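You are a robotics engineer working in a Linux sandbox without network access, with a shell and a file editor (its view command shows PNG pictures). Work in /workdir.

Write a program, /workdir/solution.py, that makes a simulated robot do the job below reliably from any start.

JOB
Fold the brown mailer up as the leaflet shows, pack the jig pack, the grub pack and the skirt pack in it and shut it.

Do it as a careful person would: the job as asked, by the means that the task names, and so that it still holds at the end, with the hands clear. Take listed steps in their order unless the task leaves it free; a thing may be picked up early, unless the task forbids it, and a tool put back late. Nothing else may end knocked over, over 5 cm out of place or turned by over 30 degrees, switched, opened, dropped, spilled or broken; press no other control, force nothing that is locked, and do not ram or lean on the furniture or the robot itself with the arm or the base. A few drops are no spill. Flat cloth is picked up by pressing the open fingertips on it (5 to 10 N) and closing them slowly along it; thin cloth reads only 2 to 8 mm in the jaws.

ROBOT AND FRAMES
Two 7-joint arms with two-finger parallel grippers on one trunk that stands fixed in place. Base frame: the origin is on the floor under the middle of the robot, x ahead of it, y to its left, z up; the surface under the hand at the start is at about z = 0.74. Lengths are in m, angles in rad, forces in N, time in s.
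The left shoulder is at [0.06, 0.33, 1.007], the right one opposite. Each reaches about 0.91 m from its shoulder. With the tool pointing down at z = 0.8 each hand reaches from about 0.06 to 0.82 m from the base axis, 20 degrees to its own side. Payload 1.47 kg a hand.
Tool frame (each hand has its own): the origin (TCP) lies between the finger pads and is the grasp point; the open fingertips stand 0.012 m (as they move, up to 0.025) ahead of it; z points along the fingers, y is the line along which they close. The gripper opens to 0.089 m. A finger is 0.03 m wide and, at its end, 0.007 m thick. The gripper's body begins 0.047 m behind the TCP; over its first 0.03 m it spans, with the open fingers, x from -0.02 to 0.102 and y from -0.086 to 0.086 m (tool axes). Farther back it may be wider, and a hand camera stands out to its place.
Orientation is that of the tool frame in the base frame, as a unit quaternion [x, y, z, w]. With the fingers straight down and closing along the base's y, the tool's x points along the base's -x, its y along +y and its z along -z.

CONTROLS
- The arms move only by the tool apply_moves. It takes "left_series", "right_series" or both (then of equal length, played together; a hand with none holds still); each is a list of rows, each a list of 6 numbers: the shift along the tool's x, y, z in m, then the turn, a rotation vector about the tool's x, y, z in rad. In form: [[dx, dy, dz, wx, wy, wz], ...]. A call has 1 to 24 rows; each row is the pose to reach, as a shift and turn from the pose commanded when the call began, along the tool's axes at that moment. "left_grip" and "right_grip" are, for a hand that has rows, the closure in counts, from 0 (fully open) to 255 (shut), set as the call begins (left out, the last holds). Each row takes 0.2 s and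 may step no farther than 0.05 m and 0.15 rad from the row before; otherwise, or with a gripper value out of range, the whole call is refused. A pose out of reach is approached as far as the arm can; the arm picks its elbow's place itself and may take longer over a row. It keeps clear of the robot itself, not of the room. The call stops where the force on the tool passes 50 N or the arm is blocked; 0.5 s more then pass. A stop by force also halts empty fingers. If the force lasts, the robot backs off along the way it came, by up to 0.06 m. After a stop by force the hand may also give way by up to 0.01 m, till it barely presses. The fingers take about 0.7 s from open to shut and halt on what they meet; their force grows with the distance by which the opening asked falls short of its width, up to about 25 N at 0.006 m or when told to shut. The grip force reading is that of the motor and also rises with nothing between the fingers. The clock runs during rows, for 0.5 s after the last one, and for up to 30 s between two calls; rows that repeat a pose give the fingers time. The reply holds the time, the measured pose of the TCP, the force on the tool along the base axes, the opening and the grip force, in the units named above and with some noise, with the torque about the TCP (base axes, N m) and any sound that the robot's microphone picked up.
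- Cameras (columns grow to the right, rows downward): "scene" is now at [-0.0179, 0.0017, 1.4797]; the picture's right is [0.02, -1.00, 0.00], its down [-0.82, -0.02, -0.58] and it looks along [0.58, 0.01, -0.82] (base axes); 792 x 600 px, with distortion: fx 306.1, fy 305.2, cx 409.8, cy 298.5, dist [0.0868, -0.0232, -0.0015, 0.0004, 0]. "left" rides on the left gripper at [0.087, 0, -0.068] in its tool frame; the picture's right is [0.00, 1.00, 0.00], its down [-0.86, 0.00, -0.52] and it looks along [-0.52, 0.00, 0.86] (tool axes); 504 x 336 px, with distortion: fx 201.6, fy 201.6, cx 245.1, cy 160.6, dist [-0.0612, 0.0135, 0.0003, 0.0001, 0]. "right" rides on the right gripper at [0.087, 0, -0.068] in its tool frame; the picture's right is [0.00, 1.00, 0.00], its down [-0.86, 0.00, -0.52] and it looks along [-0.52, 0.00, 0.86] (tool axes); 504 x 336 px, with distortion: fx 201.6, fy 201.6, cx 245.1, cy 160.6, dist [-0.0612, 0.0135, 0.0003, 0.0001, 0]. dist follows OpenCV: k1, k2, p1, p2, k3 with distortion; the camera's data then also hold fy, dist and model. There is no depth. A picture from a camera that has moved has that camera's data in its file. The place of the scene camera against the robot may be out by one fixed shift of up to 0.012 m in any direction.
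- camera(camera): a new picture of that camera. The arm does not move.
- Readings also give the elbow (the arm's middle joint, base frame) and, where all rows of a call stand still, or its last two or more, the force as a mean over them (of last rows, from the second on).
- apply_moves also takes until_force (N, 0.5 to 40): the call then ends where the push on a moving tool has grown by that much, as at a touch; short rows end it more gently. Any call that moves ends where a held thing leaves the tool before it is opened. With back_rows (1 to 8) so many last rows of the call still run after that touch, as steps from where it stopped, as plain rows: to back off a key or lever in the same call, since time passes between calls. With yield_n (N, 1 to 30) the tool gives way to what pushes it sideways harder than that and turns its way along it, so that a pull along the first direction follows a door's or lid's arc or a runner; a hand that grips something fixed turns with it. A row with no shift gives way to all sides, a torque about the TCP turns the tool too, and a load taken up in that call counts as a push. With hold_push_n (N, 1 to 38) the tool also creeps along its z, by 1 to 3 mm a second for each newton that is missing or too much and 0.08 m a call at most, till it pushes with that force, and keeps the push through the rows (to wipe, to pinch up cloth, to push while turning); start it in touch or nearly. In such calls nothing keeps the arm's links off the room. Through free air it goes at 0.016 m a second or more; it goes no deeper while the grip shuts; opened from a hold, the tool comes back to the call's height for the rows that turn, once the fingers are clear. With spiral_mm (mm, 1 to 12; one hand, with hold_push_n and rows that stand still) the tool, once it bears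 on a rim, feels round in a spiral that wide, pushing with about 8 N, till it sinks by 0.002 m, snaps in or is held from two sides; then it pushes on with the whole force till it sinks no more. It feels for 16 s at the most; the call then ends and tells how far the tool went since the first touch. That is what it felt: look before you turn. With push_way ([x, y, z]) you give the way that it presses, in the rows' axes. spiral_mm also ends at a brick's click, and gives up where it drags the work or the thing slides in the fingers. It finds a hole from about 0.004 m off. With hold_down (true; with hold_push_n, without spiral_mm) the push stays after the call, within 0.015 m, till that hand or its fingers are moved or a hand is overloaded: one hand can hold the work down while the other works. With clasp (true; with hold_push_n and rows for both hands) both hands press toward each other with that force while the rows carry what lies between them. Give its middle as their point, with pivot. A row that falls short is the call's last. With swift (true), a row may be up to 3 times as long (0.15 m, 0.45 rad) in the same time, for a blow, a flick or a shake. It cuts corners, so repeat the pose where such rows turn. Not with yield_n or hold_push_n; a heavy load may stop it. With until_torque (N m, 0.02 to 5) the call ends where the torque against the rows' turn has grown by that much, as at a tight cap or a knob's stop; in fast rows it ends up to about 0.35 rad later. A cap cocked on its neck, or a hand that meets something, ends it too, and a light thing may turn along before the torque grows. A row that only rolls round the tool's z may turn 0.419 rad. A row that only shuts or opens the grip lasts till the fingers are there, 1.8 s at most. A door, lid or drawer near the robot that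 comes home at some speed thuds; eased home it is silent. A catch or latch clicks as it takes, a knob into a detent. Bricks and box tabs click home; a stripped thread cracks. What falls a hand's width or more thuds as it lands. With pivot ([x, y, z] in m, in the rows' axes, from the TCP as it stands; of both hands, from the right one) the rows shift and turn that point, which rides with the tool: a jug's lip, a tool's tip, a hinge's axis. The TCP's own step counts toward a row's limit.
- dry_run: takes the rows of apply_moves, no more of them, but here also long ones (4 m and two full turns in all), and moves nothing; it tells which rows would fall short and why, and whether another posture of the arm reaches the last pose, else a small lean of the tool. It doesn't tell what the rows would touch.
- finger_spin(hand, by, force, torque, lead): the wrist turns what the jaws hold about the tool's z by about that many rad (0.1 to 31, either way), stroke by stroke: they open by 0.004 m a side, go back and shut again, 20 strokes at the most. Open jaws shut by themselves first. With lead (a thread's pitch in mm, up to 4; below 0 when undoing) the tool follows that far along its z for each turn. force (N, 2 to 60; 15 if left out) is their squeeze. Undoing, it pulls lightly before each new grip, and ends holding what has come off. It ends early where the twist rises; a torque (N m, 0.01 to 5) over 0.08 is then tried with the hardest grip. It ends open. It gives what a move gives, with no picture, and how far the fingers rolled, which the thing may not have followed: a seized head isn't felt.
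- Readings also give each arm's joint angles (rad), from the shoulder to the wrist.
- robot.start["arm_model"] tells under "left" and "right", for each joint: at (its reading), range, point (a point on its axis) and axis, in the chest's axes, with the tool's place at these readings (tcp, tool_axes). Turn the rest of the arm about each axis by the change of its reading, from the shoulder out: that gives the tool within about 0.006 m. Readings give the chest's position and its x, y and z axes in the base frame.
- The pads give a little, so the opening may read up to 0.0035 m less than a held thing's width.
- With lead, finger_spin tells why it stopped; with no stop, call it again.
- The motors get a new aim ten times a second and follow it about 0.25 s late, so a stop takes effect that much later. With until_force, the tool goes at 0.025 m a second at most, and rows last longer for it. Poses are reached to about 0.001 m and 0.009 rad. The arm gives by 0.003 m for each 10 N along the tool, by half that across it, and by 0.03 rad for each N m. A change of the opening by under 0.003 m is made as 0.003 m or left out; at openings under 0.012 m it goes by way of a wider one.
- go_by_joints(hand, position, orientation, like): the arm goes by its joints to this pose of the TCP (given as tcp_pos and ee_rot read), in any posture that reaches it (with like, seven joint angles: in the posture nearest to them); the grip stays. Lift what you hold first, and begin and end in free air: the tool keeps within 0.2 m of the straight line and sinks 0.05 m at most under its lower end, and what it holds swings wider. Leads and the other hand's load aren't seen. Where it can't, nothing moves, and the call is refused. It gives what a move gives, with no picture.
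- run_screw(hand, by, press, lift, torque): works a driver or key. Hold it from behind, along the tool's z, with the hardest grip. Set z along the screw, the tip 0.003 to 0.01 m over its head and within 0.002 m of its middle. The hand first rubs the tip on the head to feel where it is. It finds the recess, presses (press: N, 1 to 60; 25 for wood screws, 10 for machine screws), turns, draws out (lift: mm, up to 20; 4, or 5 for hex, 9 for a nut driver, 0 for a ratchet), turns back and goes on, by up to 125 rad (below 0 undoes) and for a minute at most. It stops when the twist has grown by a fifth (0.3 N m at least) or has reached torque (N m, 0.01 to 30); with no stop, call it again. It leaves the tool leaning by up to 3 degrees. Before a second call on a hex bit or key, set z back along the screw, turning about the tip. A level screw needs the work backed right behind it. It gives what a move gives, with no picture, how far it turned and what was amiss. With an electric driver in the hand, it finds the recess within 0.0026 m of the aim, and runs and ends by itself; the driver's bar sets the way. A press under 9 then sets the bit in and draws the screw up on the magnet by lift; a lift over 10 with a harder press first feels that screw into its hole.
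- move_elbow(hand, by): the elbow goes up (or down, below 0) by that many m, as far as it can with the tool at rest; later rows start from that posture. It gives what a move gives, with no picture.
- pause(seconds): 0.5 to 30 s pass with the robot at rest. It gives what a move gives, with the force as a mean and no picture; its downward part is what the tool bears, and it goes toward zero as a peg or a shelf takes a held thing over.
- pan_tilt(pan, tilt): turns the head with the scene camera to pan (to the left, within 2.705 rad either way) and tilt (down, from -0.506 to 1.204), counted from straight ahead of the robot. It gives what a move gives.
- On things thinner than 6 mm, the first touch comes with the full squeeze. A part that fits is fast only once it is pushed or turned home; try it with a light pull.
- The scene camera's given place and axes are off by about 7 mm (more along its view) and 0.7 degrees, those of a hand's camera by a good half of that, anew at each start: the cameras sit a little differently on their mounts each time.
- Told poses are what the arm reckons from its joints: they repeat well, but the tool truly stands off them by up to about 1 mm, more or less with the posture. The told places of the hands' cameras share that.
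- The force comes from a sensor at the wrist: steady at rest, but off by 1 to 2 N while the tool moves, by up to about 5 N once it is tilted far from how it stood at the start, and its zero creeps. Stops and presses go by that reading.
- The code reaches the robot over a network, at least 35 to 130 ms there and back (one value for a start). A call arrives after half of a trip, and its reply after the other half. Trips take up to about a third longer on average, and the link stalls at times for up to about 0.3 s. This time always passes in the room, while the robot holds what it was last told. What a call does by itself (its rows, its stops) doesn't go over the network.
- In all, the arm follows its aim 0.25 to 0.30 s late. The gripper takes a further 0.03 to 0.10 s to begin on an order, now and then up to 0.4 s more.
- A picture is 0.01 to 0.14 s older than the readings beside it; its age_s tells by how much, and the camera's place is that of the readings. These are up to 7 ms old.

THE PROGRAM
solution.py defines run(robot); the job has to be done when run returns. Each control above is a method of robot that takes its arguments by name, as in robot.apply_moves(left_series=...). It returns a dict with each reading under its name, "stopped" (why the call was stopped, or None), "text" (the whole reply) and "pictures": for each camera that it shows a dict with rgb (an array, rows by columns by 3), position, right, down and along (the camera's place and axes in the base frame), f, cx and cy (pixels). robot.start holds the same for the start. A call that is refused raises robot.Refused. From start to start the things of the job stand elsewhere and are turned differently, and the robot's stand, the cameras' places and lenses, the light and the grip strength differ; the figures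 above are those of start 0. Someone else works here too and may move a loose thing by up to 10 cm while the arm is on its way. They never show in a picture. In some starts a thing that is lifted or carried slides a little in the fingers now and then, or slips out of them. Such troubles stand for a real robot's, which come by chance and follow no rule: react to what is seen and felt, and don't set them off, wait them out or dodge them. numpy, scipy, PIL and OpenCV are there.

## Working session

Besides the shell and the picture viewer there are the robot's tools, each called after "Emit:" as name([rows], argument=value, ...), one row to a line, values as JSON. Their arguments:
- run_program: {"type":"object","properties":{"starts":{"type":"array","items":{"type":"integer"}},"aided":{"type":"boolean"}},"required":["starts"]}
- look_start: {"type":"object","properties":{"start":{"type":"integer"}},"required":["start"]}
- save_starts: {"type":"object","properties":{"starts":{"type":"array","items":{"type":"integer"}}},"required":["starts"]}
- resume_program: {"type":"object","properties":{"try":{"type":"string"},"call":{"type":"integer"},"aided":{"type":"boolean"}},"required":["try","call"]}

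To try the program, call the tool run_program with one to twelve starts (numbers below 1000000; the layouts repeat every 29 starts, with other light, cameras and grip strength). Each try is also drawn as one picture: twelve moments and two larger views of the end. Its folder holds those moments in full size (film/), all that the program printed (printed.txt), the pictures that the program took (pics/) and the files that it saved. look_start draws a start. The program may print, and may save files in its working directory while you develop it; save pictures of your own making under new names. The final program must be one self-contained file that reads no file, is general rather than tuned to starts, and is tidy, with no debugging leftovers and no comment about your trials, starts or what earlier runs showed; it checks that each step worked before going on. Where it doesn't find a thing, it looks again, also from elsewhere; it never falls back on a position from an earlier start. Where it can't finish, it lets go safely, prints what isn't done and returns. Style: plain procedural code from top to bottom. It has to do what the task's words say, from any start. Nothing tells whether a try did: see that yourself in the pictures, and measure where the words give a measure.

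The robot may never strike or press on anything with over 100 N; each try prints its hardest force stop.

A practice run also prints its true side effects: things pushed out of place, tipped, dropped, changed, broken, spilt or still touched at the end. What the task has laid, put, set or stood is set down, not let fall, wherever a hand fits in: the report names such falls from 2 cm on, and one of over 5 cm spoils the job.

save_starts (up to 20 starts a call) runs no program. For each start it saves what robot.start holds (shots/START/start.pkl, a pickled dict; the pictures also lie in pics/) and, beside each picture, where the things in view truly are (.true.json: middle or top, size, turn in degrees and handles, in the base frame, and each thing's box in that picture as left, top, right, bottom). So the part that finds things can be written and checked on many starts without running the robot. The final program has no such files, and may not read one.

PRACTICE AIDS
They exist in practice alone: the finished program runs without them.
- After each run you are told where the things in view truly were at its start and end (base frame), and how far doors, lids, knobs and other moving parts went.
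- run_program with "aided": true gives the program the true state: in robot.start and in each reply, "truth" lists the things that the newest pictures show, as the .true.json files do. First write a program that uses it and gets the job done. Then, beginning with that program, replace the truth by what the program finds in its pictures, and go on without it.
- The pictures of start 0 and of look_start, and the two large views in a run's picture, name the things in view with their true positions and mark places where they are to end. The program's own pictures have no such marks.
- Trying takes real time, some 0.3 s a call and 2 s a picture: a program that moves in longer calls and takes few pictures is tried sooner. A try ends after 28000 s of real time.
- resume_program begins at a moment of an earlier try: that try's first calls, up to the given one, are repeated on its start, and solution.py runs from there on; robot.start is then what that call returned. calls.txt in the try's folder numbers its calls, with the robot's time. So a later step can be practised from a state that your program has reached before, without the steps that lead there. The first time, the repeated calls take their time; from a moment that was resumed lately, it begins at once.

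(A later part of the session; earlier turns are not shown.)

```bash
cd /workdir; ls; ls dev; wc -l dev/*.py; cat dev/build.sh; cat dev/motion.py
```

```text
__pycache__
dev
pics
runs
shots
solution.py
start0
a.png
build.sh
exp.py
h.py
kin.py
lib0.py
m0.png
m1.png
main.py
motion.py
real.py
sheet.py
sim.py
stages.py
stages_old.py
stages_v2.py
start.py
vh.py
vis.py
vision.py
    21 dev/exp.py
    68 dev/h.py
    17 dev/kin.py
   118 dev/lib0.py
    25 dev/main.py
   200 dev/motion.py
    84 dev/real.py
     7 dev/sheet.py
   239 dev/sim.py
   694 dev/stages.py
   213 dev/stages_old.py
   481 dev/stages_v2.py
     7 dev/start.py
    17 dev/vh.py
    16 dev/vis.py
   285 dev/vision.py
  2492 total
#!/bin/bash
# build.sh [run call]
cd /workdir/dev; (cat motion.py; echo; echo; [ -f vision.py ] && cat vision.py; echo; echo; cat stages.py real.py main.py
if [ -n "$1" ]; then echo "RESUME=($2,$(grep "^$2 " ../runs/$1/state.txt | tail -1 | cut -d' ' -f2-))"; fi) > ../solution.py; python -m py_compile ../solution.py
import re

import cv2
import numpy as np
from scipy.spatial.transform import Rotation as Rot

UP = np.array([0.0, 0.0, 1.0])
HAND = {1: 'left', -1: 'right'}
WIDTHS = [0, .0024, .0056, .0095, .0156, .0257, .0367, .0467, .0576, .0677, .0789, .0888]
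COUNTS = [255, 250, 240, 230, 210, 180, 150, 120, 90, 60, 30, 0]

W = {}


class Setback(Exception):
    """A step did not go as planned."""


def unit(v):
    v = np.asarray(v, float)
    return v / np.linalg.norm(v)


def sin(deg):
    return np.sin(np.radians(deg))


def cos(deg):
    return np.cos(np.radians(deg))


def turn(axis, deg):
    return Rot.from_rotvec(unit(axis) * np.radians(deg)).as_matrix()


def rotvec(R):
    return Rot.from_matrix(R).as_rotvec()


def frame(z, x):
    z = unit(z)
    x = unit(np.asarray(x, float) - z * np.dot(x, z))
    return np.column_stack([x, np.cross(z, x), z])


def tip_length(width):
    """How far the fingertips stand ahead of the TCP at this opening."""
    return np.sqrt(0.055 ** 2 - (width / 2 - 0.009) ** 2) - 0.0299


def measured(s):
    r = W['reply']
    return np.array(r[HAND[s] + '_tcp_pos']), Rot.from_quat(r[HAND[s] + '_ee_rot']).as_matrix()


def force(s):
    r = W['reply']
    return np.array(r.get(HAND[s] + '_mean force', r[HAND[s] + '_ft_force']))


def opening(s):
    return W['reply'][HAND[s] + '_width']


def arm_pose(s, q):
    arm = W['arms'][HAND[s]]
    R, t, points, axes = np.eye(3), np.zeros(3), [], []
    for axis, point, angle in zip(arm['axis'], np.array(arm['point']), q - arm['at']):
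        points.append(R @ point + t + W['chest'])
        axes.append(R @ unit(axis))
        step = turn(axis, np.degrees(angle))
        t, R = t + R @ (point - step @ point), R @ step
    return R @ arm['tcp'] + t + W['chest'], R @ np.array(arm['tool_axes']).T, np.array(points), np.array(axes)


def posture(s, pose, q=None, inward=0.0):
    """Joint angles for a pose, with the elbow above the line from shoulder to wrist or swung inward."""
    p, R = pose
    if q is None:
        wrist = p - 0.247 * R[:, 2] - W['chest'] - W['arms'][HAND[s]]['point'][0]
        q = np.array([-s * np.arctan2(wrist[1], wrist[0]), 0.4, -inward, 1.7, 0, 1.0, 0])
        left_over = arm_pose(s, q)[1].T @ R
        q[6] = -s * np.arctan2(left_over[1, 0], left_over[0, 0])
    free = [0, 1, 3, 4, 5, 6]
    for _ in range(100):
        at, axes_at, points, axes = arm_pose(s, q)
        error = np.r_[p - at, 0.3 * rotvec(R @ axes_at.T)]
        if np.linalg.norm(error) < 3e-4:
            break
        J = np.vstack([np.cross(axes, at - points).T, 0.3 * axes.T])[:, free]
        dq = J.T @ np.linalg.solve(J @ J.T + 1e-4 * np.eye(6), error)
        q[free] += dq * min(1, 0.3 / np.abs(dq).max())
    return q, np.linalg.norm(error)


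def take(reply, hands):
    """Keep a reply; returns the row at which something slid out of the fingers, if it did."""
    W['reply'] = reply
    W['heard'] = W.get('heard', '') + str(reply.get('heard', ''))
    why = reply['stopped'] or next((f'{key}: {reply[key]}' for key in reply if 'out of reach' in key), None)
    if why is None:
        return None
    for s in hands:
        W['aim'][s] = measured(s)
    if 'held thing left' not in why:
        raise Setback(why)
    return int(re.search(r'row (\d+)', why).group(1))


def split(s, R):
    """An orientation as a tilt from straight down and a heading that keeps the wrist off its stop."""
    axis = np.cross(-UP, R[:, 2])
    tilt = axis * np.arccos(np.clip(-R[2, 2], -1, 1)) / max(np.linalg.norm(axis), 1e-9)
    x = Rot.from_rotvec(-tilt).apply(R[:, 0])
    stop = np.radians(165 if s == 1 else 225)
    return np.r_[tilt, stop - (stop - np.arctan2(x[1], x[0])) % (2 * np.pi)]


def joined(parts):
    return Rot.from_rotvec(parts[:3]).as_matrix() @ frame(-UP, (np.cos(parts[3]), np.sin(parts[3]), 0))


def rows_through(s, poses, step):
    rows, (p0, R0) = [], W['aim'][s]
    for p, R in poses:
        a, b = split(s, R0), split(s, R)
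        n = int(max(1, np.ceil(np.linalg.norm(p - p0) / step)))
        while True:
            Rs = [joined(a + (b - a) * k / n) for k in range(n + 1)]
            if all(np.linalg.norm(rotvec(A.T @ B)) < 0.145 for A, B in zip(Rs, Rs[1:])):
                break
            n += 1
        rows += [(p0 + (p - p0) * k / n, Rs[k]) for k in range(1, n + 1)]
        p0, R0 = p, R
    return rows


def move_both(paths, step=0.045, rest=0, widths={}):
    rows = {s: rows_through(s, poses, step) for s, poses in paths.items()}
    n = max(map(len, rows.values())) + rest
    rows = {s: r + r[-1:] * (n - len(r)) for s, r in rows.items()}
    for i in range(0, n, 24):
        call = {}
        for s in rows:
            p0, R0 = W['aim'][s]
            call[HAND[s] + '_series'] = [np.r_[R0.T @ (p - p0), rotvec(R0.T @ R)].tolist() for p, R in rows[s][i:i + 24]]
            W['aim'][s] = rows[s][i:i + 24][-1]
            if widths.get(s) is not None:
                call[HAND[s] + '_grip'] = int(round(np.interp(widths[s], WIDTHS, COUNTS)))
        row = take(W['robot'].apply_moves(**call), rows)
        if row:
            return move_both({s: r[i + row - 1:] for s, r in rows.items()}, step, 0, widths)


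def move(s, *poses, step=0.045, rest=0, width=None):
    move_both({s: poses}, step, rest, {s: width})


def shifted(pose, by):
    return pose[0] + by, pose[1]


def shift(s, by, **how):
    move(s, shifted(W['aim'][s], by), **how)


def swing(s, pose, inward=0.0):
    q = posture(s, pose, inward=inward)[0]
    q[[4, 6]] = (q[[4, 6]] + np.pi) % (2 * np.pi) - np.pi
    W['aim'][s] = pose
    take(W['robot'].go_by_joints(hand=HAND[s], position=pose[0].tolist(),
                                 orientation=Rot.from_matrix(pose[1]).as_quat().tolist(), like=q.tolist()), [s])


def wait(seconds):
    take(W['robot'].pause(seconds=seconds), [])


def way(s, v):
    """A direction given in the mailer's axes, mirrored for the side s, in the base frame."""
    return turn(UP, W['box'][2]) @ (np.array([1, s, 1]) * v)


def spot(s, p):
    return np.array([W['box'][0], W['box'][1], W['table']]) + way(s, p)


def at(s, p, z, x, width=0.0, pad=None, corner=0.0):
    """Tool pose that has its fingertip at p, all in the mailer's frame mirrored for the side s."""
    R = frame(way(s, z), way(s, x))
    tcp = spot(s, p) - tip_length(width) * R[:, 2] - corner * R[:, 0]
    if pad is not None:
        tcp -= width / 2 * R[:, 1] * np.sign(R[:, 1] @ way(s, pad))
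    return tcp, R


def tip_in_box(s, width=0.0, corner=0.0):
    p, R = measured(s)
    tip = p + tip_length(width) * R[:, 2] + corner * R[:, 0]
    return np.array([1, s, 1]) * (turn(UP, -W['box'][2]) @ (tip - spot(s, np.zeros(3))))
```

```bash
cd /workdir; cat dev/vision.py
```

```text
EAR = np.array([(3, 0), (71, 0), (68, 38), (55, 63), (6, 63), (3, 60)]) / 1000
WING = np.array([(3, 0), (4.5, 11), (9, 21), (15.5, 31), (25, 41), (38, 51), (57, 63.5), (100, 63.5), (122.5, 0)]) / 1000
FLAP = np.array([(0, -92.5), (46, -92.5), (60, -86), (66, -72), (66, 72), (60, 86), (46, 92.5), (0, 92.5)]) / 1000


def oblong(u0, u1, v0, v1):
    return np.array([(u0, v0), (u1, v0), (u1, v1), (u0, v1)])


def blank():
    """The panels as (parent, point of the hinge, its axis, outline); u points to the lid and v to the left."""
    panels = {'floor': (None, (0, 0), (0, 0, 1), oblong(-0.0665, 0.0665, -0.108, 0.108)),
              'front': ('floor', (-0.0665, 0), (0, 1, 0), oblong(-0.0735, 0, -0.105, 0.105)),
              'back': ('floor', (0.0665, 0), (0, -1, 0), oblong(0, 0.0725, -0.105, 0.105)),
              'lid': ('back', (0.0725, 0), (0, -1, 0), oblong(0, 0.130, -0.097, 0.097)),
              'flap': ('lid', (0.130, 0), (0, -1, 0), FLAP)}
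    for s, side in HAND.items():
        panels[side + ' front ear'] = ('front', (0, 0.105 * s), (s, 0, 0), EAR * (-1, s))
        panels[side + ' back ear'] = ('back', (0, 0.105 * s), (s, 0, 0), EAR * (1, s))
        panels[side + ' wing'] = ('lid', (0, 0.097 * s), (s, 0, 0), WING * (1, s))
        panels[side + ' wall'] = ('floor', (0, 0.108 * s), (s, 0, 0), oblong(-0.068, 0.068, 0, 0.073 * s))
        panels[side + ' top'] = (side + ' wall', (0, 0.073 * s), (s, 0, 0), oblong(-0.061, 0.061, 0, 0.007 * s))
        panels[side + ' inner'] = (side + ' top', (0, 0.007 * s), (s, 0, 0), oblong(-0.061, 0.061, 0, 0.072 * s))
    return panels


def rim(outline):
    """Points round an outline, each with its outward direction; corners have none."""
    points = []
    for a, b in zip(outline, np.roll(outline, -1, axis=0)):
        out = unit((b - a)[::-1] * (1, -1))
        out *= np.sign(out @ (a - outline.mean(0)))
        n = int(np.linalg.norm(b - a) / 0.007)
        points += [[(*a, 0), (0, 0, 0)]] + [[(*(a + (b - a) * (k + 0.5) / n), 0), (*out, 0)] for k in range(n)]
    return np.array(points, float)


PANELS = blank()
RIMS = {name: rim(panel[3]) for name, panel in PANELS.items()}
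ENDS = np.cumsum([len(points) for points in RIMS.values()])[:-1]


def shape(box, folds):
    """Rim points of the mailer in the base frame, with their outward directions and their panels' normals."""
    placed, parts = {None: (turn(UP, box[2]), np.array([box[0], box[1], W['table'] + 0.0015]))}, []
    for name, (parent, point, axis, _) in PANELS.items():
        R, p = placed[parent]
        R, p = placed[name] = R @ cv2.Rodrigues(np.radians(folds.get(name, 0.0)) * np.array(axis, float))[0], p + R[:, :2] @ point
        points = RIMS[name] @ R.T
        parts.append((points[:, 0] + p, points[:, 1], np.tile(R[:, 2], (len(points), 1))))
    return [np.vstack(part) for part in zip(*parts)]


def view_of(name, picture):
    """A picture freed of distortion and colour cast, with its pixels sorted into card and table."""
    K = np.array([[picture['f'], 0, picture['cx']], [0, picture['fy'], picture['cy']], [0, 0, 1.0]])
    rgb = cv2.undistort(np.asarray(picture['rgb'], np.float32), K, np.array(picture['dist'], float)) + 1
    smooth = cv2.GaussianBlur(rgb, (0, 0), 0.8)
    if name not in W['tint']:
        red, green, blue = smooth.reshape(-1, 3).T
        greenish = smooth.reshape(-1, 3)[(green ** 2 > 1.27 * red * blue) & (green > 1.04 * red) & (green > 25)]
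        if len(greenish) < 3000:
            return None
        W['tint'][name] = np.median(greenish / greenish[:, 1:2], axis=0) / (0.79, 1, 0.86)
    rgb, smooth = rgb / W['tint'][name].astype(np.float32), smooth / W['tint'][name].astype(np.float32)
    red, green, blue = smooth.transpose(2, 0, 1)
    return dict(name=name, K=K, rgb=rgb, smooth=smooth, position=np.array(picture['position'], float),
                axes=np.array([picture['right'], picture['down'], picture['along']], float),
                card=(red > 1.1 * green) & (red < 1.55 * green) & (blue < 0.83 * green) & (red > 14),
                table=(red < 0.89 * green) & (blue < 0.96 * green) & (blue > 0.68 * green) & (green > 14))


def project(view, points, mounts=None):
    """Pixels and depths of points, with the camera's mounting error taken out."""
    error = (mounts or W['mounts'])[view['name']]
    local = ((points - view['position']) @ view['axes'].T - error[:3]) @ cv2.Rodrigues(error[3:])[0]
    depth = local[..., 2]
    return (local / np.maximum(depth, 0.005)[..., None]) @ view['K'][:2].T, depth


def sample(image, pixels):
    pixels = pixels.astype(np.float32)
    return cv2.remap(image.astype(np.float32), pixels[..., 0], pixels[..., 1], cv2.INTER_LINEAR)


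def silhouette(view, points, normals):
    mask = np.zeros(view['card'].shape, np.uint8)
    pixels, depth = project(view, np.stack([points + 0.0015 * normals, points - 0.0015 * normals], axis=1))
    for panel, ahead in zip(np.split(pixels, ENDS), np.split(depth > 0.02, ENDS)):
        if ahead.sum() > 2:
            cv2.fillConvexPoly(mask, cv2.convexHull((panel[ahead] * 8).round().astype(np.int32)), 1, shift=3)
    return mask > 0


def overlap(views, box, folds):
    """Areas of card and of table that the mailer would cover in the views, in this state."""
    points, _, normals = shape(box, folds)
    areas = np.zeros(2)
    for view in views:
        mask = silhouette(view, points, normals)
        pixel = np.linalg.norm(view['position'] - spot(1, 0.04 * UP)) / view['K'][0, 0]
        areas += [pixel ** 2 * np.count_nonzero(mask & view[kind]) for kind in ('card', 'table')]
    return areas


def match(views, box, folds):
    return overlap(views, box, folds) @ (1, -1)


def climb(views, box, folds):
    """Shift and turn the pose for as long as the mailer's silhouette matches clearly better."""
    best = match(views, box, folds)
    for step in (0.04, 0.02, 0.01):
        while True:
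            score, pose = max((match(views, box + nudge, folds), tuple(box + nudge))
                              for nudge in np.vstack([np.eye(3), -np.eye(3)]) * step * (1, 1, 300))
            if score < best + 0.01 * abs(best) + 1e-5:
                break
            best, box = score, np.array(pose)
    return box


def find_edges(view, points, outward, normals, reach):
    """Where the picture shows the step from card to table near each point of the mailer's silhouette."""
    pixels, depth = project(view, points)
    along = project(view, points + 0.001 * np.cross(normals, outward))[0] - pixels
    across = along[:, ::-1] * (1, -1) / np.maximum(np.linalg.norm(along, axis=1), 1e-9)[:, None]
    across *= np.sign(np.sum(across * (project(view, points + 0.001 * outward)[0] - pixels), axis=1))[:, None]
    face = 0.0015 * np.sign(np.sum(across * (project(view, points + 0.001 * normals)[0] - pixels), axis=1))
    pixels = project(view, points + face[:, None] * normals)[0]
    steps = np.arange(-reach - 3, reach + 3.1, 0.5)
    lines = pixels[:, None] + steps[:, None] * across[:, None]
    covered = sample(silhouette(view, points, normals), pixels[:, None] + np.array([[2.0], [3.0], [4.5]]) * across[:, None])
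    card, table = sample(view['card'], lines) > 0.5, sample(view['table'], lines) > 0.5
    step = card[:, :-12] & card[:, 1:-11] & table[:, 11:-1] & table[:, 12:]
    step[:, 1:-1] &= step[:, 2:] | step[:, :-2]
    use = np.flatnonzero((depth > 0.05) & (np.linalg.norm(along, axis=1) > 0.1) & (covered.max(1) < 0.5) & step.any(1))
    first = np.argmin(np.where(step[use], np.abs(steps[6:-6]), np.inf), axis=1)
    offset, warmth = steps[6 + first], view['rgb'][..., 0] - 0.79 * view['rgb'][..., 1]
    for _ in range(2 if len(use) else 0):
        window = offset[:, None] + np.arange(-3.25, 3.3, 0.5)
        profile = sample(warmth, pixels[use, None] + window[..., None] * across[use, None])
        inside, outside = profile[:, :3].mean(1, keepdims=True), profile[:, -3:].mean(1, keepdims=True)
        offset += 0.5 * np.clip((profile - outside) / np.maximum(inside - outside, 2), 0, 1)[:, 3:-3].sum(1) - 2
    return use, face[use, None], across[use], pixels[use] + offset[:, None] * across[use]


def fit(views, box, folds, loose, cameras=(), reaches=(12, 8, 5, 3, 3)):
    """Fit the pose, the loose folds (name: spread in degrees) and the named cameras' mounts to the edges."""
    def unpack(x):
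        mounts = {**W['mounts'], **dict(zip(cameras, x[3 + len(loose):].reshape(-1, 6)))}
        return x[:3], {**folds, **dict(zip(loose, x[3:]))}, mounts

    def misses(x):
        pose, angles, mounts = unpack(x)
        points, _, normals = shape(pose, angles)
        return np.concatenate([np.sum(across * (project(view, points[use] + face * normals[use], mounts)[0] - found), axis=1)
                               for view, (use, face, across, found) in zip(views, edges)])

    guess = np.r_[box, [folds.get(name, 0.0) for name in loose], np.zeros(6 * len(cameras))]
    spread = np.r_[0.02, 0.02, 10, list(loose.values()), np.tile([0.003] * 3 + [0.004] * 3, len(cameras))]
    x = np.r_[guess[:3 + len(loose)], np.ravel([W['mounts'][name] for name in cameras])]
    for reach in reaches:
        edges = [find_edges(view, *shape(*unpack(x)[:2]), reach) for view in views]
        miss = misses(x)
        J = np.column_stack([(misses(x + 0.01 * nudge) - miss) / 0.01 for nudge in np.diag(spread)])
        change = np.zeros(len(x))
        for _ in range(6):
            weight = 1 / (1 + ((miss + J @ change) / (0.25 * reach)) ** 2) / (0.3 * reach) ** 2
            change = np.linalg.solve(J.T * weight @ J + np.eye(len(x)), (guess - x) / spread - J.T @ (weight * miss))
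        x = x + change * spread
        W['mounts'] = unpack(x)[2]
    return *unpack(x)[:2], misses(x)


def from_above(view, kind, xs, ys, z):
    """One layer of a view, laid out on a level plane."""
    pixels, depth = project(view, np.stack(np.broadcast_arrays(xs[:, None], ys, z), axis=-1))
    pixels[depth < 0.05] = -9
    return sample(view[kind], pixels)


def search_blank(views):
    """Rough pose of the flat blank anywhere on the table."""
    cell, half = 0.006, 60
    xs, ys = np.arange(-0.1, 1.2, cell), np.arange(-0.7, 1.0, cell)
    votes = sum(from_above(view, 'card', xs, ys, W['table']) - from_above(view, 'table', xs, ys, W['table']) for view in views)
    best = (-np.inf, None)
    for yaw in range(-180, 180, 4):
        stencil = np.zeros((2 * half + 1, 2 * half + 1), np.uint8)
        for panel in np.split(shape((0, 0, yaw), {})[0], ENDS):
            cv2.fillConvexPoly(stencil, cv2.convexHull((panel[:, 1::-1] / cell + half).round().astype(np.int32)), 1)
        stencil = 1.5 * stencil - 0.5 * cv2.dilate(stencil, np.ones((7, 7), np.uint8))
        score = cv2.filter2D(np.clip(votes, -1, 1), -1, stencil.astype(np.float32), borderType=cv2.BORDER_CONSTANT)
        i, j = np.unravel_index(score.argmax(), score.shape)
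        best = max(best, (score[i, j], (xs[i], ys[j], yaw)))
    return np.array(best[1])


def table_edge(views):
    """x of the table's front edge, as seen from above by the hand cameras."""
    xs, ys, found = np.arange(0.12, 0.6, 0.001), np.arange(-0.1, 0.5, 0.01), []
    for view in views:
        rgb, green = (from_above(view, kind, xs, ys, W['table']) for kind in ('rgb', 'table'))
        card = from_above(view, 'card', xs, ys, W['table'])
        for k in range(len(ys)):
            i = np.argmax(np.convolve(green[:, k] > 0.5, np.ones(25), 'valid') == 25)
            if i > 20 and rgb[i - 20, k].min() > 8 and green[:i - 8, k].max() < 0.5 and card[i - 20:i, k].max() < 0.5:
                share = rgb[i - 10:i + 11, k] @ (-1, 1, 0)
                share = np.clip((share - share[:3].mean()) / max(share[-3:].mean() - share[:3].mean(), 1), 0, 1)
                found.append(xs[i + 10] + 0.0005 - 0.001 * share.sum())
    return np.median(found) if len(found) > 15 else None


def snapshots(names=('scene', 'left', 'right')):
    wait(0.5)
    views = [view_of(name, W['robot'].camera(camera=name)['pictures'][name]) for name in names]
    return [view for view in views if view]


def well_seen(views, box, folds, miss):
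    card, table = overlap(views, box, folds)
    note('fit', len(miss), np.count_nonzero(np.abs(miss) < 1), round(table / max(card, 1e-9), 3))
    return table < 0.06 * card and np.count_nonzero(np.abs(miss) < 1) > max(50, 0.55 * len(miss))


def look(doubtful=()):
    """Measure the mailer's pose and folds; the doubtful ones may stand at any angle."""
    W['views'] = views = snapshots()
    folds = dict(W['folds'])
    box = climb(views, W['box'], folds)
    for name in 2 * list(doubtful):
        score, angle = max((match(views, box, {**folds, name: a}), a) for a in range(-10, 131, 10))
        if score > 1.015 * match(views, box, folds):
            folds[name] = angle
            box = climb(views, box, folds)
    loose = {name: 8 if name in doubtful else 3 for name in PANELS if name not in W['fixed']}
    box, folds, miss = fit(views, box, folds, loose)
    if not well_seen(views, box, folds, miss):
        raise Setback('the mailer could not be made out')
    W['box'], W['folds'] = box, folds
    seen()


def check_unmoved():
    views = snapshots()
    box = climb(views, W['box'], W['folds'])
    note('unmoved', box - W['box'])
    if match(views, box, W['folds']) > 1.05 * match(views, W['box'], W['folds']):
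        raise Setback('the mailer has moved')


def in_box(point):
    return turn(UP, -W['box'][2]) @ (point - spot(1, np.zeros(3)))


def pack_blobs(view, height):
    """Oblongs of a pack's size and colour as (misfit, middle, direction of the long side, is on the bare table)."""
    cell = 0.0015
    xs, ys = np.arange(0.15, 0.95, cell), np.arange(-0.6, 0.6, cell)
    mask = (from_above(view, 'pack', xs, ys, W['table'] + height) > 0.5).astype(np.uint8)
    mask = cv2.morphologyEx(mask, cv2.MORPH_CLOSE, cv2.getStructuringElement(cv2.MORPH_ELLIPSE, (9, 9)))
    for contour in cv2.findContours(mask, cv2.RETR_EXTERNAL, cv2.CHAIN_APPROX_SIMPLE)[0]:
        corners = cv2.boxPoints(cv2.minAreaRect(contour))[:, ::-1] * cell + (xs[0], ys[0])
        short, long = sorted(np.diff(corners[:3], axis=0), key=np.linalg.norm)
        size = np.array([np.linalg.norm(long), np.linalg.norm(short)])
        if np.all((size > (0.075, 0.034)) & (size < (0.122, 0.072))) and cv2.contourArea(cv2.convexHull(contour)) * cell ** 2 > 0.8 * size.prod():
            middle = np.r_[corners.mean(0), W['table'] + height]
            beside = [middle + np.r_[0.034 * side * unit(short) + k * long, 0] for side in (1, -1) for k in (-0.3, 0, 0.3)]
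            bare = sample(view['table'], project(view, np.array([beside]))[0]).mean() > 0.6
            yield np.abs(size - (0.095, 0.046)).sum(), middle, np.degrees(np.arctan2(long[1], long[0])), bare


def find_pack(views, name):
    """Middle and direction of a pack that lies on the order board, on the table or in the mailer; None if unseen."""
    found = []
    for view in views:
        red, green, blue = view['smooth'].transpose(2, 0, 1)
        view['pack'] = {'jig': (red > 1.43 * green) & (blue < 0.54 * green), 'grub': (red < 0.78 * green) & (blue < 0.68 * green),
                        'skirt': (red < 0.82 * green) & (blue > 1.33 * green)}[name] & (red + green + blue > 30)
        for height in (0.008, 0.011, 0.020):
            for misfit, middle, yaw, bare in pack_blobs(view, height):
                if height == (0.011 if np.all(np.abs(in_box(middle)[:2]) < (0.066, 0.1)) else 0.008 if bare else 0.020):
                    found.append((misfit + 0.02 * np.linalg.norm(view['position'] - middle), middle, yaw))
    return min(found, key=lambda entry: entry[0])[1:] if found else None
```

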